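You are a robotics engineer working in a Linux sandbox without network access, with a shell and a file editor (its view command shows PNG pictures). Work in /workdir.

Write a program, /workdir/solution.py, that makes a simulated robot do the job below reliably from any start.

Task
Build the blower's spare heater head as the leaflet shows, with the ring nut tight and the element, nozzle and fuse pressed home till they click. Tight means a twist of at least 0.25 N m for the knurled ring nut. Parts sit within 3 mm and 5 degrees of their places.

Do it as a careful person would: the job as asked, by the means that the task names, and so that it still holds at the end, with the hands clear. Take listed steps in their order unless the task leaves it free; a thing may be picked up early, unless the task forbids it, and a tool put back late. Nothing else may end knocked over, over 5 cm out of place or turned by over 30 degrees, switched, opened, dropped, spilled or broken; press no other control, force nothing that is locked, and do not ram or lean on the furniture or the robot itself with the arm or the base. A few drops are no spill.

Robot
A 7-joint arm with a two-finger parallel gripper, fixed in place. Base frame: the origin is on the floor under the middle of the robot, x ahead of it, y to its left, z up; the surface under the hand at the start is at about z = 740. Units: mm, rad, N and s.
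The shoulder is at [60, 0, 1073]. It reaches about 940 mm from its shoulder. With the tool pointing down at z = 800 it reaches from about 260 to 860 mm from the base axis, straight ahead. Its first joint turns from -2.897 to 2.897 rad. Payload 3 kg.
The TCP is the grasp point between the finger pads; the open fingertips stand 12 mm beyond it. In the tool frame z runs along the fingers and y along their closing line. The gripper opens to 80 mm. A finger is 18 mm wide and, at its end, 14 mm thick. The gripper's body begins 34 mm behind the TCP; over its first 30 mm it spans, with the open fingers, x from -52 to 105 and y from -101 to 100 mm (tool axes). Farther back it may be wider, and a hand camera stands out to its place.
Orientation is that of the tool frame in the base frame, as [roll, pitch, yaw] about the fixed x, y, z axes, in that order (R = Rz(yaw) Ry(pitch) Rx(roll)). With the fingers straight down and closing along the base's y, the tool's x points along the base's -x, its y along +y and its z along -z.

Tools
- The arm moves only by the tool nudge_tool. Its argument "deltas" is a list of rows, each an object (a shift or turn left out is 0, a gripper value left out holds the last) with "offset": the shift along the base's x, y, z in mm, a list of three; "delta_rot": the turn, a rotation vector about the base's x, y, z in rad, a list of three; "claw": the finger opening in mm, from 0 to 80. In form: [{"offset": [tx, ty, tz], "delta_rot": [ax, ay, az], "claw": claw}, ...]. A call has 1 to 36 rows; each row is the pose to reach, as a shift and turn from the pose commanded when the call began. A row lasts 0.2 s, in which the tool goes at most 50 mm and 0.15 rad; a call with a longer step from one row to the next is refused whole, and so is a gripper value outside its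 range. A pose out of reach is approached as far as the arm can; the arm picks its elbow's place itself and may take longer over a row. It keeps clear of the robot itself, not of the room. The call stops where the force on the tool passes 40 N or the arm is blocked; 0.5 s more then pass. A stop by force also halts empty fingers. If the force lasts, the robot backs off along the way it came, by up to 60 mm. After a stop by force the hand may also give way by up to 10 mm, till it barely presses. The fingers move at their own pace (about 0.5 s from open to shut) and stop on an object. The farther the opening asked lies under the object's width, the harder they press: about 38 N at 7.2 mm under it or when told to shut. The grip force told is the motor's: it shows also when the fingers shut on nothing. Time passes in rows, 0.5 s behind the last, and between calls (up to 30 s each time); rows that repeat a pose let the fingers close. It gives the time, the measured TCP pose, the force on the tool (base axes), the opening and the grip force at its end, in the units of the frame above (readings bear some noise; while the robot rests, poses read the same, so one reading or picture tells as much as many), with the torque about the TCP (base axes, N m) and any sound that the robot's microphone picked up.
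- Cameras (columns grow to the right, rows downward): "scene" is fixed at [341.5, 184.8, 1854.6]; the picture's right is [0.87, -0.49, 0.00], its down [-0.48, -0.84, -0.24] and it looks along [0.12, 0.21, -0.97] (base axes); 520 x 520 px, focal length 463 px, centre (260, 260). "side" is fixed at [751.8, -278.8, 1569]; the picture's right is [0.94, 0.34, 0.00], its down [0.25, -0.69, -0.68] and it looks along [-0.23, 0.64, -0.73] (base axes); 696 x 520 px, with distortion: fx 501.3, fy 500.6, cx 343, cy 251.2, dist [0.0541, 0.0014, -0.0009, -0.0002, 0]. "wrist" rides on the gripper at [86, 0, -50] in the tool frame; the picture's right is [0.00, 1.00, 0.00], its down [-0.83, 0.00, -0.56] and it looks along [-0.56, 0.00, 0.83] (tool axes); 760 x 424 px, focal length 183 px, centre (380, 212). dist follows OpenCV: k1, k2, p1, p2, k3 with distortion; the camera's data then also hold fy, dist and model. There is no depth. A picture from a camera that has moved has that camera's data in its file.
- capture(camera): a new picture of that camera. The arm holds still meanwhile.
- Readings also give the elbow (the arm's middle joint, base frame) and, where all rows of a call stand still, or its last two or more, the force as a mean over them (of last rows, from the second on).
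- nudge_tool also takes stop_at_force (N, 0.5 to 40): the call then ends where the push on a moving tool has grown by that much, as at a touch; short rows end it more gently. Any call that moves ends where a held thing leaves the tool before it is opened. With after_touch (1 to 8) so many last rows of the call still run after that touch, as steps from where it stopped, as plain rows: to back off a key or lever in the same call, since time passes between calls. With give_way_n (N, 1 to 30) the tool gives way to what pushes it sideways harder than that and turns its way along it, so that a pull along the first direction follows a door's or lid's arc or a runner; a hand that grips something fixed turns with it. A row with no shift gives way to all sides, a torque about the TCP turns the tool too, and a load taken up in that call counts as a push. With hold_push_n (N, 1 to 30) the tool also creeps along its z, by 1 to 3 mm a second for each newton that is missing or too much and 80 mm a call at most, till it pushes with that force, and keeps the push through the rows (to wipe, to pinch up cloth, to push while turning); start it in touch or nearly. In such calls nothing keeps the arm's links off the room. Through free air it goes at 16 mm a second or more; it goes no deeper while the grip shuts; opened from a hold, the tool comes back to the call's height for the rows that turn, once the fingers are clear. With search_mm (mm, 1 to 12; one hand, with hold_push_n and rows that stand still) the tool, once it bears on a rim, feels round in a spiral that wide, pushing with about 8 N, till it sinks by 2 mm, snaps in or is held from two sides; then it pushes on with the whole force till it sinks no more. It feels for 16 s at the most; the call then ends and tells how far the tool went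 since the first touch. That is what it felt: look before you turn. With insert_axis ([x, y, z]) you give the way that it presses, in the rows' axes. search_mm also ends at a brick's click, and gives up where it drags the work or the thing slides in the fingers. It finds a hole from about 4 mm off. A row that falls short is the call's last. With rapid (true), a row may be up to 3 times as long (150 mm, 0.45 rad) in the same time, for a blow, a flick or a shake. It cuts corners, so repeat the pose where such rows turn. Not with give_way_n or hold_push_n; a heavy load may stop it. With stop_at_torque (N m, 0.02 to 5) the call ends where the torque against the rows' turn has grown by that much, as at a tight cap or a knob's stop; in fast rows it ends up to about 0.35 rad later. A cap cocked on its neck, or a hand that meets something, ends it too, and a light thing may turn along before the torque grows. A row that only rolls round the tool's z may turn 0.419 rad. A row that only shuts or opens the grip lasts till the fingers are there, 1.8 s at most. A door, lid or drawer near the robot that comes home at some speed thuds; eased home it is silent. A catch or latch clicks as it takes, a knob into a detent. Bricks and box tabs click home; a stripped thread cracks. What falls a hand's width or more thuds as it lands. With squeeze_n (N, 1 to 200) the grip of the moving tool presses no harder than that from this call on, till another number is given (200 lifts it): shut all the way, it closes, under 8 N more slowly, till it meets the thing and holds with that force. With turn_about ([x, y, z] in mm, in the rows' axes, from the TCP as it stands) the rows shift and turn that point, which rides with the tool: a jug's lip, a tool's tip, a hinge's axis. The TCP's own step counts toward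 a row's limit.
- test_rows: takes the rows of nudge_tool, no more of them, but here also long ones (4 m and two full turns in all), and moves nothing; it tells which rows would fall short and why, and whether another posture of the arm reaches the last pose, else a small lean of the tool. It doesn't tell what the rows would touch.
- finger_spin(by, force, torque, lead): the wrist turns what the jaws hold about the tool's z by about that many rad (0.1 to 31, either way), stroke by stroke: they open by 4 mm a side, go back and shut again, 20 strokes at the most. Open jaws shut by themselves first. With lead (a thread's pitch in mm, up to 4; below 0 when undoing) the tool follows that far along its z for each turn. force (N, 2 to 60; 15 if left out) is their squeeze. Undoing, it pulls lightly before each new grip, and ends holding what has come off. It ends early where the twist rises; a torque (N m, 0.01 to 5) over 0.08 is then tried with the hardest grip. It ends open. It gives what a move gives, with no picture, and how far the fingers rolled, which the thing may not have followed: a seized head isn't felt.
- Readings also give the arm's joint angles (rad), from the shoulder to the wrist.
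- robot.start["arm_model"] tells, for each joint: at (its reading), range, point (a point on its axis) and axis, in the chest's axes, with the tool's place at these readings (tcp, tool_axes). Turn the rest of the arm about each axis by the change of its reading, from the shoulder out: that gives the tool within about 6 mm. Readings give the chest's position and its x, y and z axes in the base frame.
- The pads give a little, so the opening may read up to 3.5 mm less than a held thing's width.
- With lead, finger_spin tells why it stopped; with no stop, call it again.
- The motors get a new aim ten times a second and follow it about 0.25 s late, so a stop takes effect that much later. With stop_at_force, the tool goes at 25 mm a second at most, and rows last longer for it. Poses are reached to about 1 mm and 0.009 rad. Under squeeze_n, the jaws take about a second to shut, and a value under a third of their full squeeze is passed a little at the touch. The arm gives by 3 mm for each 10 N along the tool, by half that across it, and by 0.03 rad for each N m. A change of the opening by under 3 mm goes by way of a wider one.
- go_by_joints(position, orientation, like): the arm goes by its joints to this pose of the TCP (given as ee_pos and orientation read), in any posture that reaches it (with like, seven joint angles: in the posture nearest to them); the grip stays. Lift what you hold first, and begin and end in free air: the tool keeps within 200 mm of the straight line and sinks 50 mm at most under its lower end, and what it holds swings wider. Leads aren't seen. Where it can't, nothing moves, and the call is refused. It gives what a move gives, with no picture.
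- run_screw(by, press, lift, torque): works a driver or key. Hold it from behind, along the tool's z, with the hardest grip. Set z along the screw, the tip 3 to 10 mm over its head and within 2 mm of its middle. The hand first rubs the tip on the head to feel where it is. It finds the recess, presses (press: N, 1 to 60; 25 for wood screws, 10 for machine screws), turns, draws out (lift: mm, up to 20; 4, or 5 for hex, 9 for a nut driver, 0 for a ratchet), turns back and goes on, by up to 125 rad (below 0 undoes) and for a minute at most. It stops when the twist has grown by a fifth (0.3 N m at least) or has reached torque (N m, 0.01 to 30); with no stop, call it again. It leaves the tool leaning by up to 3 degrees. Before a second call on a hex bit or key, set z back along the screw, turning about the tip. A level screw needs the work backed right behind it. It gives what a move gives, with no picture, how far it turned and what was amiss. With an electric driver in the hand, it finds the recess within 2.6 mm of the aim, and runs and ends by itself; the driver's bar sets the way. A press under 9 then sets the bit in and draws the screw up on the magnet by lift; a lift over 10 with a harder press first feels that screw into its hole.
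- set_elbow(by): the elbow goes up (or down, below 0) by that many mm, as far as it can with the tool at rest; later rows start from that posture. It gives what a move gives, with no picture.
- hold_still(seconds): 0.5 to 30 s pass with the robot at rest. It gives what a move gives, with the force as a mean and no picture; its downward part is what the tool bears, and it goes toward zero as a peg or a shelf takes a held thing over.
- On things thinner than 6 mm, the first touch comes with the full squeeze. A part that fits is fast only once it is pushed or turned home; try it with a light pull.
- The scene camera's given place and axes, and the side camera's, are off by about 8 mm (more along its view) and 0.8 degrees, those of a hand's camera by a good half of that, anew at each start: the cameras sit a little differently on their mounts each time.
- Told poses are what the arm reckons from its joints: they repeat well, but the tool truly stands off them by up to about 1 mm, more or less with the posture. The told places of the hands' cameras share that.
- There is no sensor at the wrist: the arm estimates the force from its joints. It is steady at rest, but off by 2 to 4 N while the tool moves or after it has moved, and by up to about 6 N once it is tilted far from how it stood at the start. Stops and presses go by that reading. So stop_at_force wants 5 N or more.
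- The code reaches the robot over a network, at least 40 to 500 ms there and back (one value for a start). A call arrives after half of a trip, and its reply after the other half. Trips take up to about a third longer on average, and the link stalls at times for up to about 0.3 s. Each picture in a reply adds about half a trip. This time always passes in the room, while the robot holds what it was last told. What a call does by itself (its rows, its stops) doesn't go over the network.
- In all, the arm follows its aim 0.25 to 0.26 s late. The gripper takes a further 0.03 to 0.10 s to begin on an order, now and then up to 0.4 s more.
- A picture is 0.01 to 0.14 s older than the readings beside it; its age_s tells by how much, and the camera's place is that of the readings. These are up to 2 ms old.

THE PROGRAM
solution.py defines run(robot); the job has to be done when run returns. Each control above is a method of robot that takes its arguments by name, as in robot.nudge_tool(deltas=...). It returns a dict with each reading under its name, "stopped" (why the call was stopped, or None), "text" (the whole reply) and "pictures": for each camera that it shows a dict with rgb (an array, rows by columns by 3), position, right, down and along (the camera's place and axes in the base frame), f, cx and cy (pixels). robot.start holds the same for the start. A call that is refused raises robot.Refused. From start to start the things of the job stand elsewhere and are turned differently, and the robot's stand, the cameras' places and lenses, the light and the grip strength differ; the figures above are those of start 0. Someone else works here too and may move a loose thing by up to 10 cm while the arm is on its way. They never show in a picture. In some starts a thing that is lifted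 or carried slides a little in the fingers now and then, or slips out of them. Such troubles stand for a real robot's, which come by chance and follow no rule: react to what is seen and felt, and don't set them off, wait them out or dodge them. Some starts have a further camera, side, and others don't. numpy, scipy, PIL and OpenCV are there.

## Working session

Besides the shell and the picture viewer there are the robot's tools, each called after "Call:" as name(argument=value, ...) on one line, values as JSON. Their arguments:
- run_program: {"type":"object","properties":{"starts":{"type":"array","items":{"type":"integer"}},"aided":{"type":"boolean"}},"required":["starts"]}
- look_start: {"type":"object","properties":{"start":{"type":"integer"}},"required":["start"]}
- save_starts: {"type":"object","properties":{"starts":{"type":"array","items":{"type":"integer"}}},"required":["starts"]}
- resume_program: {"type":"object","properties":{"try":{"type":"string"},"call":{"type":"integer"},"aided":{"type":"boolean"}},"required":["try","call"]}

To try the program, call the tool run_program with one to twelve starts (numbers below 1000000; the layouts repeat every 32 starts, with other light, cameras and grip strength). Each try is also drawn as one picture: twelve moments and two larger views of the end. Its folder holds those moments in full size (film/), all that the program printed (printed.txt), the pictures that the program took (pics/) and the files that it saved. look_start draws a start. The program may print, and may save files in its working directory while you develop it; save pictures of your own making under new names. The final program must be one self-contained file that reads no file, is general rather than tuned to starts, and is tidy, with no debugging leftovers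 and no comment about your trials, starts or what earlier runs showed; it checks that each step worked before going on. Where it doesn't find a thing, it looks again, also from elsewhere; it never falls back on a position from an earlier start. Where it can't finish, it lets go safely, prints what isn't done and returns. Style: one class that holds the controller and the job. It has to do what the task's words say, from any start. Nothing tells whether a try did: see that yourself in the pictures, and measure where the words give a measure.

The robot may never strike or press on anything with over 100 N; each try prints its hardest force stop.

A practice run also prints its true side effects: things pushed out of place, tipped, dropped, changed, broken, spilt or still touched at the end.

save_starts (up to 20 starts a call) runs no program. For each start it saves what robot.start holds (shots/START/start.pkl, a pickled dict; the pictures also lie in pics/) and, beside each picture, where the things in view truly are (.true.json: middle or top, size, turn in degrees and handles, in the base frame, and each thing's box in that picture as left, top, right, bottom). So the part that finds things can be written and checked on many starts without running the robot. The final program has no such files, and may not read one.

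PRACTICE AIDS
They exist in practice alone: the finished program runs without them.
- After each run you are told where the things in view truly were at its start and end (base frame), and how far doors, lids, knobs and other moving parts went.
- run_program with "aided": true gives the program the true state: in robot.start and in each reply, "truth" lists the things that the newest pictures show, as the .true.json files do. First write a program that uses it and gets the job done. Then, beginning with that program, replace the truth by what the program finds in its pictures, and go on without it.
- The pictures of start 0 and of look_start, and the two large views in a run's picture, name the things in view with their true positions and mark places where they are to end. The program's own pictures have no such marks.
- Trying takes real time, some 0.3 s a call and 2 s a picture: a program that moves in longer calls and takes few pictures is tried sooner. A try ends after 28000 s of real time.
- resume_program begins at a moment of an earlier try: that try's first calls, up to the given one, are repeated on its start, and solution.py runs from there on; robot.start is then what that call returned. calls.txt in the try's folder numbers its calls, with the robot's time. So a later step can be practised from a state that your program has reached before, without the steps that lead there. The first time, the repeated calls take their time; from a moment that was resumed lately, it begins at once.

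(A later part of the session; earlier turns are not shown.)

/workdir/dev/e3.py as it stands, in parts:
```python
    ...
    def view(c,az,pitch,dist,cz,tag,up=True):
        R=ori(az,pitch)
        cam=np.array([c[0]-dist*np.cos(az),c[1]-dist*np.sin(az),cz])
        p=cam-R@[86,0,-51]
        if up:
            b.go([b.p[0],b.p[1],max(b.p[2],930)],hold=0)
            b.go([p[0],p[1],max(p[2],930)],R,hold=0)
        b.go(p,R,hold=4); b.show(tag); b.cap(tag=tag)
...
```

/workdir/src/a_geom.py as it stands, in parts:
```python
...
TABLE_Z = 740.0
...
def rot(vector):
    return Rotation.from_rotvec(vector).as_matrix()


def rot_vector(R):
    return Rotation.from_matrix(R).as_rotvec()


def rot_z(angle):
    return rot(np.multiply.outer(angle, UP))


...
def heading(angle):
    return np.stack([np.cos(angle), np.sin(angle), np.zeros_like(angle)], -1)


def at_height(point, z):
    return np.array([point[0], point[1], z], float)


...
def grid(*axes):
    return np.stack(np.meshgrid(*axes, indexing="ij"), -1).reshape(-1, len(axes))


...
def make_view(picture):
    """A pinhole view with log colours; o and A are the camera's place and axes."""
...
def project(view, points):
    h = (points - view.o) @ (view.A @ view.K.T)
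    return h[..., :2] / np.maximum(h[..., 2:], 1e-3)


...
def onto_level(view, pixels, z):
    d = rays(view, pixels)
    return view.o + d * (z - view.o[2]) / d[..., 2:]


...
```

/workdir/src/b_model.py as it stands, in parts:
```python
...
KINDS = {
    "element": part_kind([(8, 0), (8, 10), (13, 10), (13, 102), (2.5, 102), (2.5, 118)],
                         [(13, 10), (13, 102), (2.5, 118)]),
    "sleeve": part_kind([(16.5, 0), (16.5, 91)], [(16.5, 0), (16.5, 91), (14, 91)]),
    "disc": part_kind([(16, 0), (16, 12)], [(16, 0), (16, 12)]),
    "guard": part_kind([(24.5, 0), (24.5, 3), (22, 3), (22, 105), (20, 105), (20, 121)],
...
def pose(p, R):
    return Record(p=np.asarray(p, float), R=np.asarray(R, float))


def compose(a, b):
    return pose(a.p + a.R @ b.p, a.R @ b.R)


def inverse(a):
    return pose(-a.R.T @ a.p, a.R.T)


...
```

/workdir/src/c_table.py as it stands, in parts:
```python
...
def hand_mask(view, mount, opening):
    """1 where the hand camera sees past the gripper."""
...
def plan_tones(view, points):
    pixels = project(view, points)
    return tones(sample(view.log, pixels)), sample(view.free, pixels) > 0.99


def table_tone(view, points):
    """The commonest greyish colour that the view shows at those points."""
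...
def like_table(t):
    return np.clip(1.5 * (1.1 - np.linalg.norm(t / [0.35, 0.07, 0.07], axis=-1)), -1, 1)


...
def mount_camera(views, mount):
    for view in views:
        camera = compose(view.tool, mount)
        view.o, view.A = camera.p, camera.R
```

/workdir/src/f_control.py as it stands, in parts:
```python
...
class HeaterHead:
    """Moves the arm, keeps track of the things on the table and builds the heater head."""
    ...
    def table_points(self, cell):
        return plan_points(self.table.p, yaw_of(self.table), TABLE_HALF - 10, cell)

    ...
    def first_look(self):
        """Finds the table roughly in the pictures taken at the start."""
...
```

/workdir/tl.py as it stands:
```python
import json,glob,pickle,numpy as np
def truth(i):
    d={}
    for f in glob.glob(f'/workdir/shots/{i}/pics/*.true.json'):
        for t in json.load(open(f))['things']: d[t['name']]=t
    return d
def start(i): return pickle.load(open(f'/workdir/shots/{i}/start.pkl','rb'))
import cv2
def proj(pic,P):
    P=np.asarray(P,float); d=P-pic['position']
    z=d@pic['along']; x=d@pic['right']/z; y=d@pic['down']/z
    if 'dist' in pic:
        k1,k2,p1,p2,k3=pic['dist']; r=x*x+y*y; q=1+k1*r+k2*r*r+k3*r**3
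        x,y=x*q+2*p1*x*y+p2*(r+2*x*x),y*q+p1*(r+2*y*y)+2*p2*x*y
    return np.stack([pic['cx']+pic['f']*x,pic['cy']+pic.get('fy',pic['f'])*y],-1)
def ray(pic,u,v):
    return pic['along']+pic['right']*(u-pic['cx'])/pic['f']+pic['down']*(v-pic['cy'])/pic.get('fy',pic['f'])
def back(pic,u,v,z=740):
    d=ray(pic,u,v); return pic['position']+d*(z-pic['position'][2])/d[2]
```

Call:
run_program(starts=[0,1,2,3,4,5,6,7,8,9,10,11], aided=true)

```text
start 0: the program ran to its end; ended at 46 s after 24 calls; force stops 0; side effects: none; picture: runs/018_start0/film.png
truly, at the start (base frame, mm): heater housing middle [380.0, 400.0, 778.0], turned 171.0 degrees; mica sleeve middle [521.0, 562.0, 785.0], turned -46.0 degrees; diffuser disc middle [225.0, 752.0, 746.0], turned 144.0 degrees; ribbed guard middle [828.0, 168.0, 809.0], turned 18.0 degrees; heating element middle [371.0, 623.0, 810.0], turned -45.0 degrees; knurled ring nut middle [575.0, 199.0, 750.0], turned -120.0 degrees; copper nozzle middle [535.0, 344.0, 766.0], turned -54.0 degrees; thermal fuse middle [815.0, 72.0, 769.0], turned -15.0 degrees
truly, at the end (base frame, mm): heater housing middle [380.0, 400.0, 778.0], turned 171.0 degrees; mica sleeve middle [521.0, 562.0, 785.0], turned -46.0 degrees; diffuser disc middle [225.0, 752.0, 746.0], turned 144.0 degrees; ribbed guard middle [828.0, 168.0, 809.0], turned 18.0 degrees; heating element middle [371.0, 623.0, 810.0], turned -45.0 degrees; knurled ring nut middle [575.0, 199.0, 750.0], turned -120.0 degrees; copper nozzle middle [535.0, 344.0, 766.0], turned -54.0 degrees; thermal fuse middle [815.0, 72.0, 769.0], turned -15.0 degrees; heater leaflet middle [560.0, 768.0, 873.0], turned -34.0 degrees; element board middle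 [304.0, 626.0, 757.0], turned -45.0 degrees
[602.93 386.52 740.  ] 45.00000000000001
[ -57.77 -307.82  345.49] [-0.08 -0.29 -0.28]
[-241.94 -394.13  344.84] [-0.19  0.16  0.88]
[-237.2  -150.53  344.99] [-0.19  0.16  0.87]
[-11.53 -99.2  344.84] [-0.   -0.   -0.29]
[-19.69 144.03 344.78] [ 0.07  0.24 -0.29]
[-220.25   88.4   345.25] [-0.19  0.16  0.87]
[-196.51  338.93  345.23] [-0.19  0.16  0.87]
[-21.59 385.99 344.87] [-0.    0.   -0.29]
8 45.1 1.940486993

start 1: the program ran to its end; ended at 38 s after 24 calls; force stops 0; side effects: none; picture: runs/018_start1/film.png
truly, at the start (base frame, mm): heater housing middle [549.0, 154.0, 778.0], turned -178.0 degrees; mica sleeve middle [551.0, 264.0, 785.0], turned -81.0 degrees; diffuser disc middle [533.0, 483.0, 755.0], turned 172.0 degrees; ribbed guard middle [508.0, -103.0, 800.0], turned -165.0 degrees; heating element middle [624.0, 360.0, 810.0], turned -82.0 degrees; knurled ring nut middle [589.0, -41.0, 750.0], turned 79.0 degrees; copper nozzle middle [469.0, -295.0, 766.0], turned -73.0 degrees; thermal fuse middle [474.0, 18.0, 760.0], turned -76.0 degrees
truly, at the end (base frame, mm): heater housing middle [549.0, 154.0, 778.0], turned -178.0 degrees; mica sleeve middle [551.0, 264.0, 785.0], turned -81.0 degrees; diffuser disc middle [533.0, 483.0, 755.0], turned 172.0 degrees; ribbed guard middle [508.0, -103.0, 800.0], turned -165.0 degrees; heating element middle [624.0, 360.0, 810.0], turned -82.0 degrees; knurled ring nut middle [589.0, -41.0, 750.0], turned 79.0 degrees; copper nozzle middle [469.0, -295.0, 766.0], turned -73.0 degrees; thermal fuse middle [474.0, 18.0, 760.0], turned -76.0 degrees; guard board middle [687.0, -290.0, 755.0], turned -84.0 degrees
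[635.27   6.1  740.  ] -0.5
[-19.55 376.1  344.94] [-0.    0.   -0.29]
[-182.82  338.61  345.59] [-0.19  0.16  0.88]
[-206.03   81.06  345.25] [-0.19  0.16  0.87]
[-22.26 133.82 345.06] [ 0.07  0.23 -0.29]
[ -15.84 -105.33  344.95] [ 0.07  0.24 -0.29]
[-232.74 -158.98  345.01] [-0.19  0.16  0.87]
[-241.46 -397.11  344.86] [-0.19  0.16  0.88]
[  -3.94 -350.12  345.  ] [-0.    0.   -0.29]
8 38.2 2.230347475

start 2: the program ran to its end; ended at 36 s after 24 calls; force stops 0; side effects: none; picture: runs/018_start2/film.png
truly, at the start (base frame, mm): heater housing middle [601.0, 425.0, 778.0], turned 44.0 degrees; mica sleeve middle [244.0, 744.0, 794.0], turned -92.0 degrees; diffuser disc middle [303.0, 566.0, 755.0], turned -160.0 degrees; ribbed guard middle [648.0, 314.0, 769.0], turned -134.0 degrees; heating element middle [385.0, 671.0, 810.0], turned -57.0 degrees; knurled ring nut middle [593.0, 233.0, 750.0], turned -159.0 degrees; copper nozzle middle [491.0, 287.0, 766.0], turned 127.0 degrees; thermal fuse middle [643.0, 95.0, 760.0], turned -113.0 degrees; element board middle [320.0, 688.0, 757.0], turned -57.0 degrees
truly, at the end (base frame, mm): heater housing middle [601.0, 425.0, 778.0], turned 44.0 degrees; mica sleeve middle [244.0, 744.0, 794.0], turned -92.0 degrees; diffuser disc middle [303.0, 566.0, 755.0], turned -160.0 degrees; ribbed guard middle [648.0, 314.0, 769.0], turned -134.0 degrees; heating element middle [385.0, 671.0, 810.0], turned -57.0 degrees; knurled ring nut middle [593.0, 233.0, 750.0], turned -159.0 degrees; copper nozzle middle [491.0, 287.0, 766.0], turned 127.0 degrees; thermal fuse middle [643.0, 95.0, 760.0], turned -113.0 degrees; guard board middle [762.0, 154.0, 755.0], turned -45.0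 degrees
[563.84 424.05 740.  ] 45.50000000000001
[-84.19 352.17 345.03] [ 0.   -0.   -0.29]
[-193.81  338.15  345.25] [-0.19  0.16  0.87]
[-216.27   85.39  345.36] [-0.19  0.16  0.87]
[-20.02 140.51 345.25] [ 0.07  0.24 -0.29]
[ -13.22 -101.85  344.73] [-0.   -0.   -0.29]
[-235.87 -155.06  344.73] [-0.19  0.16  0.87]
[-241.14 -397.02  344.72] [-0.19  0.16  0.88]
[ -61.47 -311.86  345.43] [-0.08 -0.29 -0.28]
8 35.6 2.066169533

start 3: the program ran to its end; ended at 38 s after 24 calls; force stops 0; side effects: none; picture: runs/018_start3/film.png
truly, at the start (base frame, mm): heater housing middle [425.0, 434.0, 778.0], turned -31.0 degrees; mica sleeve middle [138.0, 779.0, 785.0], turned 60.0 degrees; diffuser disc middle [286.0, 526.0, 746.0], turned -123.0 degrees; ribbed guard middle [709.0, 514.0, 800.0], turned 15.0 degrees; heating element middle [377.0, 715.0, 810.0], turned -58.0 degrees; knurled ring nut middle [605.0, 265.0, 756.0], turned 47.0 degrees; copper nozzle middle [732.0, 180.0, 775.0], turned 168.0 degrees; thermal fuse middle [659.0, 431.0, 760.0], turned -60.0 degrees
truly, at the end (base frame, mm): heater housing middle [425.0, 434.0, 778.0], turned -31.0 degrees; mica sleeve middle [138.0, 779.0, 785.0], turned 60.0 degrees; diffuser disc middle [286.0, 526.0, 746.0], turned -123.0 degrees; ribbed guard middle [709.0, 514.0, 800.0], turned 15.0 degrees; heating element middle [377.0, 715.0, 810.0], turned -58.0 degrees; knurled ring nut middle [605.0, 265.0, 756.0], turned 47.0 degrees; copper nozzle middle [732.0, 180.0, 775.0], turned 168.0 degrees; thermal fuse middle [659.0, 431.0, 760.0], turned -60.0 degrees; element board middle [312.0, 734.0, 757.0], turned -58.0 degrees; heater leaflet middle [493.0, 928.0, 873.0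], turned -48.0 degrees
[570.88 487.86 740.  ] 45.00000000000001
[ -67.76 -319.07  344.62] [-0.08 -0.29 -0.28]
[-240.33 -401.5   345.42] [-0.2   0.16  0.88]
[-232.33 -160.53  344.67] [-0.19  0.16  0.87]
[-83.88 -91.63 344.73] [ 0.   -0.   -0.29]
[-21.82 137.15 345.03] [-0.   -0.   -0.28]
[-212.78   83.02  345.14] [-0.19  0.16  0.88]
[-192.31  338.73  345.66] [-0.19  0.17  0.87]
[-83.27 349.63 345.12] [-0.08 -0.29 -0.29]
8 37.6 1.8778882789999998

start 4: the program ran to its end; ended at 38 s after 24 calls; force stops 0; side effects: none; picture: runs/018_start4/film.png
truly, at the start (base frame, mm): heater housing middle [527.0, -7.0, 778.0], turned 3.0 degrees; mica sleeve middle [553.0, 380.0, 794.0], turned -139.0 degrees; diffuser disc middle [737.0, 275.0, 746.0], turned 29.0 degrees; ribbed guard middle [679.0, -373.0, 809.0], turned -150.0 degrees; heating element middle [647.0, 258.0, 810.0], turned -87.0 degrees; knurled ring nut middle [678.0, -464.0, 759.0], turned 168.0 degrees; copper nozzle middle [698.0, -86.0, 766.0], turned -57.0 degrees; thermal fuse middle [486.0, -473.0, 760.0], turned -128.0 degrees; element board middle [599.0, 305.0, 757.0], turned -87.0 degrees
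truly, at the end (base frame, mm): heater housing middle [527.0, -7.0, 778.0], turned 3.0 degrees; mica sleeve middle [553.0, 380.0, 794.0], turned -139.0 degrees; diffuser disc middle [737.0, 275.0, 746.0], turned 29.0 degrees; ribbed guard middle [679.0, -373.0, 809.0], turned -150.0 degrees; heating element middle [647.0, 258.0, 810.0], turned -87.0 degrees; knurled ring nut middle [678.0, -464.0, 759.0], turned 168.0 degrees; copper nozzle middle [698.0, -86.0, 766.0], turned -57.0 degrees; thermal fuse middle [486.0, -473.0, 760.0], turned -128.0 degrees; guard board middle [633.0, -378.0, 755.0], turned -94.0 degrees
[653.5  -95.53 740.  ] 0.5
[-21.27 382.59 345.11] [ 0.08  0.24 -0.29]
[-192.97  337.74  345.25] [-0.2   0.16  0.87]
[-219.86   87.48  345.41] [-0.19  0.16  0.86]
[-19.89 142.82 345.32] [ 0.07  0.24 -0.29]
[-10.58 -98.31 344.87] [ 0.07  0.24 -0.29]
[-237.59 -148.69  344.52] [-0.19  0.16  0.87]
[-241.93 -390.9   345.51] [-0.19  0.16  0.88]
[ -53.8  -303.82  344.75] [ 0.    0.   -0.29]
8 37.8 2.037551456

start 5: the program ran to its end; ended at 36 s after 24 calls; force stops 0; side effects: none; picture: runs/018_start5/film.png
truly, at the start (base frame, mm): heater housing middle [307.0, 437.0, 778.0], turned 21.0 degrees; mica sleeve middle [124.0, 747.0, 794.0], turned 20.0 degrees; diffuser disc middle [443.0, 574.0, 746.0], turned -73.0 degrees; ribbed guard middle [551.0, 353.0, 800.0], turned 30.0 degrees; heating element middle [276.0, 752.0, 810.0], turned -13.0 degrees; knurled ring nut middle [824.0, 236.0, 755.0], turned 33.0 degrees; copper nozzle middle [750.0, 315.0, 772.0], turned 160.0 degrees; thermal fuse middle [418.0, 300.0, 760.0], turned 147.0 degrees; guard board middle [672.0, 244.0, 755.0], turned -41.0 degrees
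truly, at the end (base frame, mm): heater housing middle [307.0, 437.0, 778.0], turned 21.0 degrees; mica sleeve middle [124.0, 747.0, 794.0], turned 20.0 degrees; diffuser disc middle [443.0, 574.0, 746.0], turned -73.0 degrees; ribbed guard middle [551.0, 353.0, 800.0], turned 30.0 degrees; heating element middle [276.0, 752.0, 810.0], turned -13.0 degrees; knurled ring nut middle [824.0, 236.0, 755.0], turned 33.0 degrees; copper nozzle middle [750.0, 315.0, 772.0], turned 160.0 degrees; thermal fuse middle [418.0, 300.0, 760.0], turned 147.0 degrees; guard board middle [672.0, 244.0, 755.0], turned -41.0 degrees
[492.56 488.8  740.  ] 45.50000000000001
[-79.13 340.01 344.75] [ 0.    0.   -0.29]
[-186.05  338.18  344.84] [-0.19  0.16  0.88]
[-206.9    81.03  345.41] [-0.19  0.16  0.87]
[-21.56 133.63 345.46] [ 0.07  0.24 -0.29]
[ -17.09 -108.23  344.65] [ 0.07  0.24 -0.29]
[-229.93 -163.56  344.36] [-0.19  0.16  0.87]
[-240.46 -402.44  344.76] [-0.19  0.16  0.88]
[ -68.95 -321.01  345.2 ] [-0.    0.   -0.28]
8 35.6 1.9859653629999996

start 6: the program ran to its end; ended at 48 s after 24 calls; force stops 0; side effects: none; picture: runs/018_start6/film.png
truly, at the start (base frame, mm): heater housing middle [604.0, 127.0, 778.0], turned -154.0 degrees; mica sleeve middle [569.0, 361.0, 785.0], turned 40.0 degrees; diffuser disc middle [528.0, 278.0, 746.0], turned -109.0 degrees; ribbed guard middle [791.0, 61.0, 800.0], turned -137.0 degrees; heating element middle [675.0, 451.0, 810.0], turned -99.0 degrees; knurled ring nut middle [605.0, -183.0, 759.0], turned -111.0 degrees; copper nozzle middle [803.0, -195.0, 766.0], turned -134.0 degrees; thermal fuse middle [684.0, 11.0, 760.0], turned -106.0 degrees; element board middle [638.0, 507.0, 757.0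], turned -99.0 degrees
truly, at the end (base frame, mm): heater housing middle [604.0, 127.0, 778.0], turned -154.0 degrees; mica sleeve middle [569.0, 361.0, 785.0], turned 40.0 degrees; diffuser disc middle [528.0, 278.0, 746.0], turned -109.0 degrees; ribbed guard middle [791.0, 61.0, 800.0], turned -137.0 degrees; heating element middle [675.0, 451.0, 810.0], turned -99.0 degrees; knurled ring nut middle [605.0, -183.0, 759.0], turned -111.0 degrees; copper nozzle middle [803.0, -195.0, 766.0], turned -134.0 degrees; thermal fuse middle [684.0, 11.0, 760.0], turned -106.0 degrees; guard board middle [598.0, -152.0, 755.0], turned -90.0 degrees
[655.5 142.8 740. ] 0.0
[-70.71 324.53 344.7 ] [-0.08 -0.29 -0.29]
[-176.89  340.    345.16] [-0.19  0.16  0.88]
[-193.91   78.2   344.46] [-0.19  0.16  0.88]
[-21.83 124.33 345.51] [ 0.07  0.24 -0.29]
[ -19.79 -115.91  345.45] [ 0.07  0.24 -0.29]
[-221.13 -171.2   344.91] [-0.2   0.16  0.87]
[-238.5  -407.72  345.21] [-0.19  0.17  0.87]
[  -9.83 -357.39  345.45] [ 0.07  0.24 -0.29]
8 46.7 1.9566275839999998

start 7: the program ran to its end; ended at 36 s after 24 calls; force stops 0; side effects: none; picture: runs/018_start7/film.png
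truly, at the start (base frame, mm): heater housing middle [639.0, -158.0, 778.0], turned -6.0 degrees; mica sleeve middle [456.0, 208.0, 757.0], turned 117.0 degrees; diffuser disc middle [565.0, 252.0, 755.0], turned -16.0 degrees; ribbed guard middle [687.0, -454.0, 809.0], turned 140.0 degrees; heating element middle [676.0, 205.0, 810.0], turned -61.0 degrees; knurled ring nut middle [484.0, -357.0, 750.0], turned -113.0 degrees; copper nozzle middle [581.0, -600.0, 775.0], turned 146.0 degrees; thermal fuse middle [764.0, -202.0, 760.0], turned -168.0 degrees
truly, at the end (base frame, mm): heater housing middle [639.0, -158.0, 778.0], turned -6.0 degrees; mica sleeve middle [456.0, 208.0, 757.0], turned 117.0 degrees; diffuser disc middle [565.0, 252.0, 755.0], turned -16.0 degrees; ribbed guard middle [687.0, -454.0, 809.0], turned 140.0 degrees; heating element middle [676.0, 205.0, 810.0], turned -61.0 degrees; knurled ring nut middle [484.0, -357.0, 750.0], turned -113.0 degrees; copper nozzle middle [581.0, -600.0, 775.0], turned 146.0 degrees; thermal fuse middle [764.0, -202.0, 760.0], turned -168.0 degrees; element board middle [612.0, 226.0, 757.0], turned -61.0 degrees; heater leaflet middle [915.0, 32.0, 873.0], turned -85.0 degrees
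[ 654.67 -201.2   740.  ] -0.5
[ -46.59 -297.38  345.18] [-0.09 -0.29 -0.28]
[-241.38 -385.98  345.17] [-0.19  0.16  0.87]
[-241.02 -141.31  344.47] [-0.19  0.16  0.87]
[ -6.65 -93.32 345.17] [ 0.07  0.24 -0.29]
[-17.65 150.53 345.2 ] [ 0.07  0.24 -0.29]
[-227.71   95.24  344.73] [-0.19  0.17  0.86]
[-201.64  339.34  345.18] [-0.19  0.16  0.87]
[-22.03 389.8  344.91] [ 0.07  0.24 -0.29]
8 35.5 1.9976971199999998

start 8: the program ran to its end; ended at 34 s after 24 calls; force stops 0; side effects: none; picture: runs/018_start8/film.png
truly, at the start (base frame, mm): heater housing middle [668.0, -2.0, 778.0], turned -126.0 degrees; mica sleeve middle [479.0, 282.0, 785.0], turned -99.0 degrees; diffuser disc middle [448.0, 216.0, 746.0], turned -123.0 degrees; ribbed guard middle [479.0, -199.0, 800.0], turned 18.0 degrees; heating element middle [665.0, 186.0, 810.0], turned -98.0 degrees; knurled ring nut middle [451.0, -512.0, 750.0], turned 72.0 degrees; copper nozzle middle [772.0, -270.0, 766.0], turned -80.0 degrees; thermal fuse middle [682.0, -169.0, 760.0], turned 24.0 degrees; element board middle [628.0, 242.0, 757.0], turned -98.0 degrees
truly, at the end (base frame, mm): heater housing middle [668.0, -2.0, 778.0], turned -126.0 degrees; mica sleeve middle [479.0, 282.0, 785.0], turned -99.0 degrees; diffuser disc middle [448.0, 216.0, 746.0], turned -123.0 degrees; ribbed guard middle [479.0, -199.0, 800.0], turned 18.0 degrees; heating element middle [665.0, 186.0, 810.0], turned -98.0 degrees; knurled ring nut middle [451.0, -512.0, 750.0], turned 72.0 degrees; copper nozzle middle [772.0, -270.0, 766.0], turned -80.0 degrees; thermal fuse middle [682.0, -169.0, 760.0], turned 24.0 degrees; guard board middle [598.0, -402.0, 755.0], turned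 -90.0 degrees
[655.3 -91.5 740. ] 0.0
[-20.99 382.87 344.9 ] [ 0.07  0.24 -0.29]
[-192.54  338.23  344.88] [-0.19  0.16  0.87]
[-218.52   86.71  345.43] [-0.19  0.16  0.87]
[-20.64 142.28 344.76] [ 0.07  0.24 -0.29]
[-11.64 -99.14 345.48] [ 0.07  0.24 -0.29]
[-237.14 -150.46  345.65] [-0.19  0.17  0.87]
[-241.19 -390.87  345.38] [-0.2   0.16  0.87]
[ -54.97 -304.07  345.39] [-0.    0.   -0.29]
8 34.2 1.950983708

start 9: the program ran to its end; ended at 36 s after 24 calls; force stops 0; side effects: none; picture: runs/018_start9/film.png
truly, at the start (base frame, mm): heater housing middle [542.0, 527.0, 778.0], turned 85.0 degrees; mica sleeve middle [392.0, 713.0, 785.0], turned 146.0 degrees; diffuser disc middle [346.0, 465.0, 746.0], turned -43.0 degrees; ribbed guard middle [531.0, 319.0, 800.0], turned 127.0 degrees; heating element middle [282.0, 647.0, 810.0], turned -42.0 degrees; knurled ring nut middle [830.0, 167.0, 759.0], turned 112.0 degrees; copper nozzle middle [702.0, 365.0, 766.0], turned 175.0 degrees; thermal fuse middle [453.0, 337.0, 760.0], turned -117.0 degrees
truly, at the end (base frame, mm): heater housing middle [542.0, 527.0, 778.0], turned 85.0 degrees; mica sleeve middle [392.0, 713.0, 785.0], turned 146.0 degrees; diffuser disc middle [346.0, 465.0, 746.0], turned -43.0 degrees; ribbed guard middle [531.0, 319.0, 800.0], turned 127.0 degrees; heating element middle [282.0, 647.0, 810.0], turned -42.0 degrees; knurled ring nut middle [830.0, 167.0, 759.0], turned 112.0 degrees; copper nozzle middle [702.0, 365.0, 766.0], turned 175.0 degrees; thermal fuse middle [453.0, 337.0, 760.0], turned -117.0 degrees; element board middle [215.0, 647.0, 757.0], turned -42.0 degrees; heater leaflet middle [556.0, 827.0, 873.0], turned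 -45.0 degrees
[557.77 429.79 740.  ] 45.00000000000001
[ -62.5  -313.02  345.16] [ 0.   -0.   -0.29]
[-241.3  -397.18  345.  ] [-0.19  0.16  0.87]
[-234.46 -156.    345.14] [-0.19  0.16  0.87]
[ -14.46 -102.69  345.1 ] [ 0.07  0.24 -0.29]
[-20.96 139.66 344.87] [ 0.07  0.24 -0.29]
[-215.16   84.29  344.74] [-0.19  0.16  0.87]
[-191.6   338.97  345.55] [-0.19  0.16  0.87]
[-83.58 349.76 345.72] [-0.    0.   -0.28]
8 35.5 1.8493364110000001

start 10: the program ran to its end; ended at 40 s after 24 calls; force stops 0; side effects: none; picture: runs/018_start10/film.png
truly, at the start (base frame, mm): heater housing middle [568.0, -18.0, 778.0], turned -99.0 degrees; mica sleeve middle [648.0, 431.0, 785.0], turned -140.0 degrees; diffuser disc middle [691.0, -100.0, 746.0], turned -127.0 degrees; ribbed guard middle [500.0, -192.0, 800.0], turned -78.0 degrees; heating element middle [646.0, 171.0, 810.0], turned -117.0 degrees; knurled ring nut middle [354.0, -367.0, 750.0], turned 174.0 degrees; copper nozzle middle [648.0, -178.0, 766.0], turned 24.0 degrees; thermal fuse middle [639.0, -554.0, 760.0], turned 177.0 degrees; element board middle [629.0, 236.0, 757.0], turned -117.0 degrees
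truly, at the end (base frame, mm): heater housing middle [568.0, -18.0, 778.0], turned -99.0 degrees; mica sleeve middle [648.0, 431.0, 785.0], turned -140.0 degrees; diffuser disc middle [691.0, -100.0, 746.0], turned -127.0 degrees; ribbed guard middle [500.0, -192.0, 800.0], turned -78.0 degrees; heating element middle [646.0, 171.0, 810.0], turned -117.0 degrees; knurled ring nut middle [354.0, -367.0, 750.0], turned 174.0 degrees; copper nozzle middle [648.0, -178.0, 766.0], turned 24.0 degrees; thermal fuse middle [639.0, -554.0, 760.0], turned 177.0 degrees; guard board middle [615.0, -399.0, 755.0], turned -85.0 degrees
[648.57 -89.36 740.  ] -0.5
[-21.47 381.68 344.91] [ 0.07  0.24 -0.29]
[-190.73  338.46  345.19] [-0.19  0.16  0.88]
[-216.41   86.27  344.97] [-0.19  0.16  0.87]
[-20.89 142.36 344.85] [ 0.07  0.24 -0.29]
[-11.6  -99.29 345.26] [ 0.07  0.24 -0.29]
[-237.07 -150.51  345.3 ] [-0.19  0.16  0.87]
[-241.73 -391.1   345.03] [-0.19  0.16  0.88]
[ -55.46 -305.35  345.47] [ 0.    0.   -0.28]
8 40.0 1.974042023

start 11: the program ran to its end; ended at 43 s after 24 calls; force stops 0; side effects: none; picture: runs/018_start11/film.png
truly, at the start (base frame, mm): heater housing middle [597.0, -67.0, 778.0], turned 128.0 degrees; mica sleeve middle [700.0, 111.0, 785.0], turned 6.0 degrees; diffuser disc middle [454.0, -4.0, 746.0], turned 16.0 degrees; ribbed guard middle [421.0, -267.0, 800.0], turned 6.0 degrees; heating element middle [605.0, 257.0, 810.0], turned -65.0 degrees; knurled ring nut middle [508.0, -447.0, 757.0], turned -31.0 degrees; copper nozzle middle [595.0, -249.0, 766.0], turned 106.0 degrees; thermal fuse middle [478.0, -209.0, 760.0], turned 174.0 degrees; guard board middle [616.0, -416.0, 755.0], turned -97.0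 degrees
truly, at the end (base frame, mm): heater housing middle [597.0, -67.0, 778.0], turned 128.0 degrees; mica sleeve middle [700.0, 111.0, 785.0], turned 6.0 degrees; diffuser disc middle [454.0, -4.0, 746.0], turned 16.0 degrees; ribbed guard middle [421.0, -267.0, 800.0], turned 6.0 degrees; heating element middle [605.0, 257.0, 810.0], turned -65.0 degrees; knurled ring nut middle [508.0, -447.0, 757.0], turned -31.0 degrees; copper nozzle middle [595.0, -249.0, 766.0], turned 106.0 degrees; thermal fuse middle [478.0, -209.0, 760.0], turned 174.0 degrees; heater leaflet middle [903.0, 194.0, 873.0], turned -90.0 degrees; element board middle [543.0, 284.0, 757.0], turned -65.0 degrees
[649. -96. 740.] 0.0
[ -54.05 -304.27  344.87] [ 0.    0.   -0.28]
[-241.82 -390.5   344.92] [-0.19  0.16  0.88]
[-237.61 -149.53  345.13] [-0.19  0.16  0.87]
[-11.61 -98.76 344.98] [ 0.07  0.24 -0.29]
[-21.22 143.21 344.78] [ 0.07  0.24 -0.3 ]
[-218.84   86.82  344.52] [-0.19  0.16  0.86]
[-191.76  338.5   345.47] [-0.19  0.17  0.87]
[-22.01 382.93 345.02] [ 0.07  0.24 -0.29]
8 42.4 1.861289398
```

```bash
cd /workdir; ls -la --time-style=full-iso runs/*/shots.pkl | tail -13 | cut -c24-; cat runs/*_start2/printed.txt | tail -12
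```

```text
t 11859281 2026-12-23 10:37:09.758818132 +0000 runs/017_start1/shots.pkl
t 10616972 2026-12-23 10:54:38.458771036 +0000 runs/018_start0/shots.pkl
t 10617016 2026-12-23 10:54:07.046772447 +0000 runs/018_start1/shots.pkl
t 10617113 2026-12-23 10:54:37.818771065 +0000 runs/018_start10/shots.pkl
t 10617071 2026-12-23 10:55:07.838769717 +0000 runs/018_start11/shots.pkl
t 10617106 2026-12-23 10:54:03.374772612 +0000 runs/018_start2/shots.pkl
t 10616982 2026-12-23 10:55:08.322769695 +0000 runs/018_start3/shots.pkl
t 10617112 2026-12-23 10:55:05.946769802 +0000 runs/018_start4/shots.pkl
t 10617135 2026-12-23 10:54:01.062772716 +0000 runs/018_start5/shots.pkl
t 10617103 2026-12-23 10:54:10.830772277 +0000 runs/018_start6/shots.pkl
t 10616990 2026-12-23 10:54:34.282771224 +0000 runs/018_start7/shots.pkl
t 10617111 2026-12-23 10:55:05.250769833 +0000 runs/018_start8/shots.pkl
t 10616992 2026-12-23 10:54:34.234771226 +0000 runs/018_start9/shots.pkl
[563.84 424.05 740.  ] 45.50000000000001
[-84.19 352.17 345.03] [ 0.   -0.   -0.29]
[-193.81  338.15  345.25] [-0.19  0.16  0.87]
[-216.27   85.39  345.36] [-0.19  0.16  0.87]
[-20.02 140.51 345.25] [ 0.07  0.24 -0.29]
[ -13.22 -101.85  344.73] [-0.   -0.   -0.29]
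[-235.87 -155.06  344.73] [-0.19  0.16  0.87]
[-241.14 -397.02  344.72] [-0.19  0.16  0.88]
[ -61.47 -311.86  345.43] [-0.08 -0.29 -0.28]
8 35.6 2.066169533
```

```bash
cd /workdir; cat > dev/lib.py <<'EOF'
import sys,glob,pickle,time; sys.path.insert(0,'/workdir')
exec(compile(''.join(open(f).read() for f in sorted(glob.glob('/workdir/src/[a-h]_*.py'))),'/workdir/dev/all.py','exec'))
open('/workdir/dev/all.py','w').write(''.join(open(f).read() for f in sorted(glob.glob('/workdir/src/[a-h]_*.py'))))
import tl
np.set_printoptions(precision=2,suppress=True,linewidth=170)
SHORT={'heater housing':'housing','mica sleeve':'sleeve','diffuser disc':'disc','ribbed guard':'guard','heating element':'element','knurled ring nut':'nut','copper nozzle':'nozzle','thermal fuse':'fuse','heater leaflet':'leaflet','element board':'eboard','guard board':'gboard'}
def short(T): return {SHORT.get(k,k):v for k,v in T.items()}
class Stub:
    def __init__(s,start): s.start=start
def shot_view(job,s):
    v=make_view(s['pic']); v.tool=pose(s['ee_pos'],Rotation.from_euler('xyz',s['orientation']).as_matrix())
    v.free=hand_mask(v,job.mount,s['width']); mount_camera([v],job.mount); v.tone=table_tone(v,job.table_points(20.)); v.rgb=s['pic']['rgb']; v.truth=short(s.get('truth',{})); v.n=s.get('n')
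    return v
def load(run,n=None):
    d=pickle.load(open(glob.glob(f'/workdir/runs/{run}')[0]+'/shots.pkl','rb'))
    job=HeaterHead(Stub(d['start'])); job.first_look()
    V=[shot_view(job,s) for s in d['shots'][:n] if s['cam']=='wrist']
    return job,V,d
def sheet(ims,cols,name='a'):
    h=max(i.shape[0] for i in ims); w=max(i.shape[1] for i in ims)
    ims=[np.pad(i,((0,h-i.shape[0]),(0,w-i.shape[1]),(0,0))) for i in ims]; ims+=[ims[0]*0]*(-len(ims)%cols)
    cv2.imwrite(f'/workdir/v/{name}.png',np.vstack([np.hstack(ims[r:r+cols]) for r in range(0,len(ims),cols)])[:,:,::-1])
EOF
python3 - <<'EOF'
exec(open('/workdir/dev/lib.py').read())
job,V,d=load('018_start2')
sheet([(v.rgb*(0.5+0.5*v.free[...,None])).astype(np.uint8)[:380,60:700] for v in V],3)
EOF
```

```text
(no output)
```

View /workdir/v/a.png

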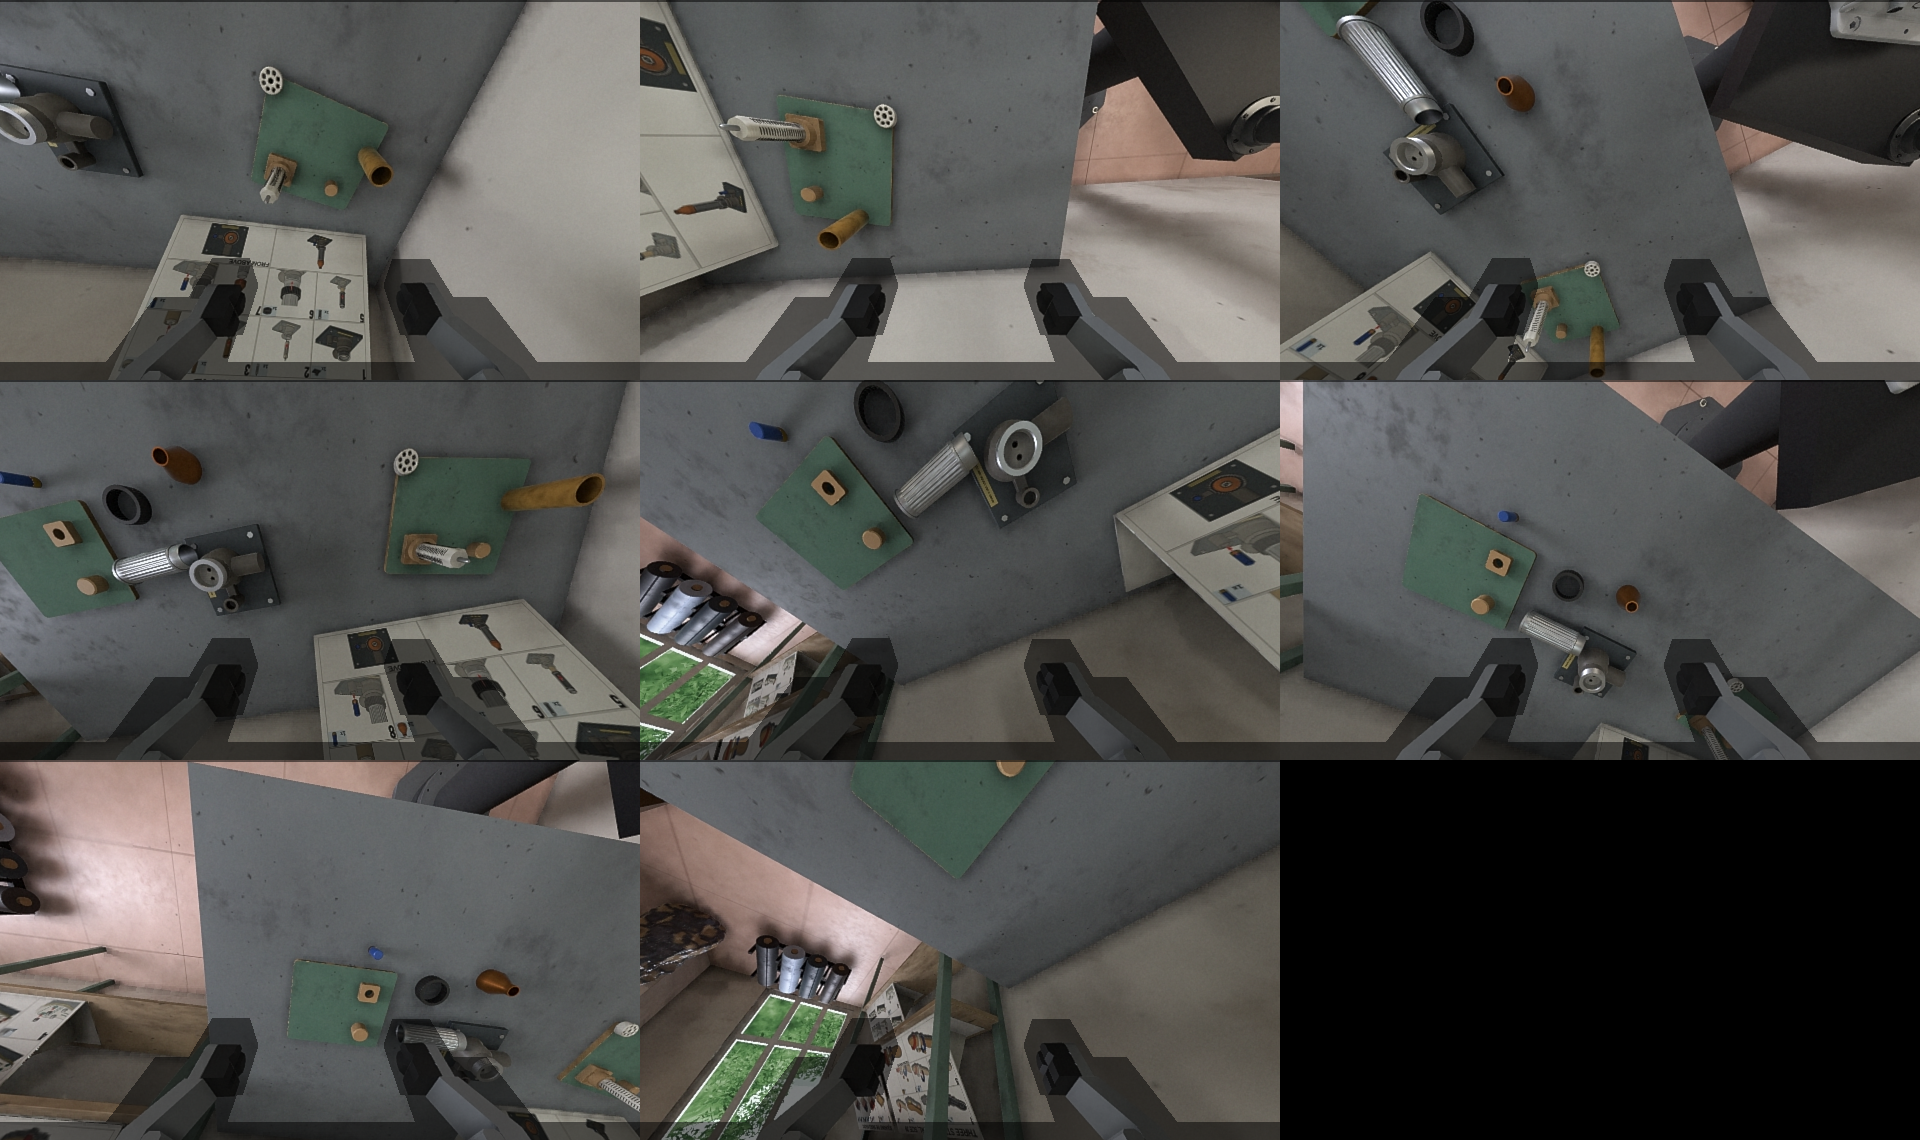

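```bash
cd /workdir; cat >> src/c_table.py <<'EOF'


def table_marks(view, points, cell):
    """The fine pattern of the bare table on a level grid, and where the view shows it well."""
    t, seen = plan_tones(view, points)
    d = points - view.o
    plain = like_table(cv2.GaussianBlur(t, (0, 0), 3 / cell) - view.tone) > 0
    good = seen & plain & (np.hypot(d[..., 0], d[..., 1]) < -1.15 * d[..., 2])
    pattern = cv2.GaussianBlur(t[..., 0], (0, 0), 1.2) - cv2.GaussianBlur(t[..., 0], (0, 0), 5)
    return pattern, cv2.erode((good & (pattern < 0.06)).astype(np.uint8), np.ones((25, 25)), borderValue=0)


def peak_offset(before, peak, after):
    return 0.5 * (before - after) / np.minimum(before - 2 * peak + after, -1e-9)


def match_marks(a, b, reach, half=10):
    """Grid places (row, column) of the same marks in two patterns."""
    both, edge = a[1] & b[1], half + reach + 1
    both[:edge] = both[-edge:] = both[:, :edge] = both[:, -edge:] = 0
    corners = cv2.goodFeaturesToTrack(a[0], 80, 0.01, 12, mask=both, blockSize=7)
    pairs = []
    for x, y in [] if corners is None else corners[:, 0].astype(int):
        fit = cv2.matchTemplate(b[0][y - edge + 1:y + edge, x - edge + 1:x + edge],
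                                a[0][y - half:y + half + 1, x - half:x + half + 1], cv2.TM_CCOEFF_NORMED)
        j, i = np.unravel_index(fit.argmax(), fit.shape)
        if fit[j, i] > 0.72 and 0 < min(i, j) and max(i, j) < 2 * reach:
            pairs.append([[y, x], [y + j - reach + peak_offset(*fit[j - 1:j + 2, i]),
                                   x + i - reach + peak_offset(*fit[j, i - 1:i + 2])]])
    return np.array(pairs).reshape(-1, 2, 2)


def calibrate(views, mount, points, cell, slacks):
    """The hand camera's pose on the tool that makes the table's marks agree between the views."""
    def shifted(x):
        return compose(mount, pose(x[:3], rot(x[3:] / 100)))

    def misfit(x):
        mount_camera(views, shifted(x))
        gaps = [(onto_level(a, pa, TABLE_Z) - onto_level(b, pb, TABLE_Z))[:, :2].ravel() for a, pa, b, pb in pairs]
        return np.concatenate(gaps + [x / [20, 20, 20, 3, 3, 3]])

    x, steps = np.zeros(6), np.array([points[1, 0], points[0, 1]]) - points[0, 0]
    for slack in slacks:
        mount_camera(views, shifted(x))
        marks, pairs = [table_marks(view, points, cell) for view in views], []
        for i, j in itertools.combinations(range(len(views)), 2):
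            places = points[0, 0] + match_marks(marks[i], marks[j], int(slack / cell)) @ steps
            pairs.append((views[i], project(views[i], places[:, 0]), views[j], project(views[j], places[:, 1])))
        for scale in (2.0, 0.4):
            result = least_squares(misfit, x, loss="cauchy", f_scale=scale)
            x = result.x
    mount_camera(views, shifted(x))
    return shifted(x), int((np.abs(result.fun[:-6]) < 1).sum()) // 2
EOF
cat > dev/t3.py <<'EOF'
exec(open('/workdir/dev/lib.py').read())
out={}; cols={}
for i in range(12):
    job,V,d=load(f'018_start{i}'); t=time.time(); m0=job.mount
    m,n=calibrate(V,m0,job.table_points(1.5),1.5,(22,5)); t=time.time()-t
    res=[]
    for sub in (V[:5],V[3:]):
        m2,n2=calibrate(sub,m,job.table_points(1.5),1.5,(5,)); res.append((m2.R@(m.R.T@(-m.p))+m2.p))
    mount_camera(V,m)
    e=compose(inverse(m0),m); print(i,m0.p,m.p,np.degrees(rot_vector(e.R)),n,round(t,1),*res)
    out[i]=m.p,m.R
    T=short(d['truth'])
    for name,K in KINDS.items():
        if T[name]['tilt']>5: continue
        c=np.array(T[name]['centre'])
        for v in V:
            P=c+grid([0],[0],np.linspace(-.3,.45,8))*K.length if name!='nut' else c+[0,0,10]+26*heading(np.arange(8.))
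            if name=='disc': P=c+[0,0,6]+13*heading(np.arange(8.))
            tt,seen=plan_tones(v,P); dd=c-v.o
            if seen.all() and np.hypot(*dd[:2])<1.2*-dd[2]: cols.setdefault(name,[]).append(tt-v.tone)
    for name,P in (('plate',[[40,35,12],[-60,-10,12],[-55,30,12],[55,25,12]]),('label',[[-20,-53,12],[0,-53,12],[20,-53,12]])):
        P=np.array(P)@rot_z(np.radians(T['housing']['yaw'])).T+at_height(T['housing']['centre'],740)
        for v in V:
            tt,seen=plan_tones(v,P); dd=P[0]-v.o
            if seen.all() and np.hypot(*dd[:2])<.7*-dd[2]: cols.setdefault(name,[]).append(tt-v.tone)
pickle.dump(out,open('/workdir/dev/mounts.pkl','wb'))
for k,v in cols.items():
    v=np.vstack(v); print(k,*np.percentile(v,[10,50,90],axis=0).T)
for k in ('leaflet','eboard','gboard'): print(T.get(k))
EOF
python3 dev/t3.py
```

```text
0 [ 85.7    0.52 -51.  ] [ 85.55   7.37 -53.69] [ 0.16 -0.04  0.31] 233 1.8 [ 0.39 -0.14  0.02] [-0.31  0.53  0.42]
1 [ 85.6    0.75 -51.2 ] [ 89.94  -0.47 -55.53] [-0.13  0.08 -0.09] 540 1.7 [-0.03 -0.48  0.26] [ 0.35  0.45 -0.49]
2 [ 85.5   -0.77 -51.4 ] [ 86.07   0.66 -43.28] [-0.25 -0.12  0.47] 307 1.8 [-0.08  0.06 -0.35] [0.14 0.16 0.24]
3 [ 85.3    0.36 -51.1 ] [ 87.91   1.74 -50.54] [0.34 0.24 0.02] 411 1.6 [ 0.17 -0.09  0.02] [-0.35 -0.15  0.25]
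4 [ 87.     0.61 -51.17] [ 84.22   3.62 -58.86] [-0.13  0.02  0.13] 565 1.3 [ 0.14  0.11 -0.21] [-0.46 -0.11  0.1 ]
5 [ 87.1    0.67 -51.6 ] [ 87.89   3.83 -52.8 ] [-0.12  0.2  -0.06] 552 1.3 [-0.25 -0.01 -0.05] [0.24 0.09 0.08]
6 [ 85.3    0.57 -51.5 ] [ 86.78   7.68 -57.15] [0.05 0.17 0.35] 452 1.7 [ 0.27 -0.34  0.33] [-0.19  0.03 -0.02]
7 [ 87.     0.28 -51.07] [ 89.36  -0.4  -53.74] [-0.4   0.38 -0.33] 622 1.4 [-0.36  0.25  0.27] [-0.19 -0.41 -0.24]
8 [ 86.2    1.28 -51.3 ] [ 90.07   4.55 -57.15] [-0.15  0.48  0.27] 500 1.6 [-0.21  0.12 -0.31] [ 0.02 -0.61  0.26]
9 [ 85.7   -0.93 -51.23] [ 86.52   2.69 -56.04] [-0.35 -0.09  0.37] 561 1.7 [-0.12 -0.41  0.28] [-0.07 -0.42 -0.35]
10 [ 85.5    0.99 -51.4 ] [ 86.99   1.09 -53.94] [ 0.28 -0.25  0.03] 423 1.6 [ 0.28  0.08 -0.18] [ 0.07 -0.3   0.25]
11 [ 85.5    0.72 -51.2 ] [ 84.99   1.17 -51.58] [ 0.07  0.39 -0.8 ] 457 1.8 [ 0.32 -0.02  0.17] [-0.22 -0.37 -0.16]
element [-0.19  0.24  0.55] [0.02 0.04 0.07] [-0.12 -0.07 -0.03]
sleeve [-1.84 -0.41 -0.07] [0.23 0.29 0.4 ] [-0.67 -0.58 -0.28]
disc [-0.07  0.38  0.62] [0.03 0.04 0.08] [-0.11 -0.07 -0.05]
guard [-1.13 -0.26  0.05] [-0.08 -0.01  0.02] [-0.08 -0.    0.03]
nut [-0.83 -0.64 -0.36] [0.   0.03 0.06] [-0.06 -0.03  0.02]
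nozzle [-1.81 -0.91 -0.53] [0.37 0.49 0.62] [-0.86 -0.72 -0.28]
fuse [-0.82 -0.36 -0.1 ] [-0.43 -0.34 -0.24] [0.44 0.52 0.59]
plate [-0.68 -0.49 -0.36] [-0.05 -0.03 -0.01] [-0.02  0.01  0.03]
label [-0.32  0.01  0.26] [0.05 0.1  0.12] [-0.49 -0.37 -0.09]
{'name': 'heater leaflet', 'centre': [903.0, 194.0, 873.0], 'size': [420.0, 193.0, 265.0], 'yaw': -90.0, 'tilt': 0, 'foot_top_z': [740.0, 1005.0]}
{'name': 'element board', 'centre': [543.0, 284.0, 757.0], 'size': [200.0, 180.0, 35.0], 'yaw': -65.0, 'tilt': 0, 'foot_top_z': [740.0, 775.0]}
{'name': 'guard board', 'centre': [616.0, -416.0, 755.0], 'size': [200.0, 180.0, 31.0], 'yaw': -97.0, 'tilt': 0, 'foot_top_z': [740.0, 771.0]}
```

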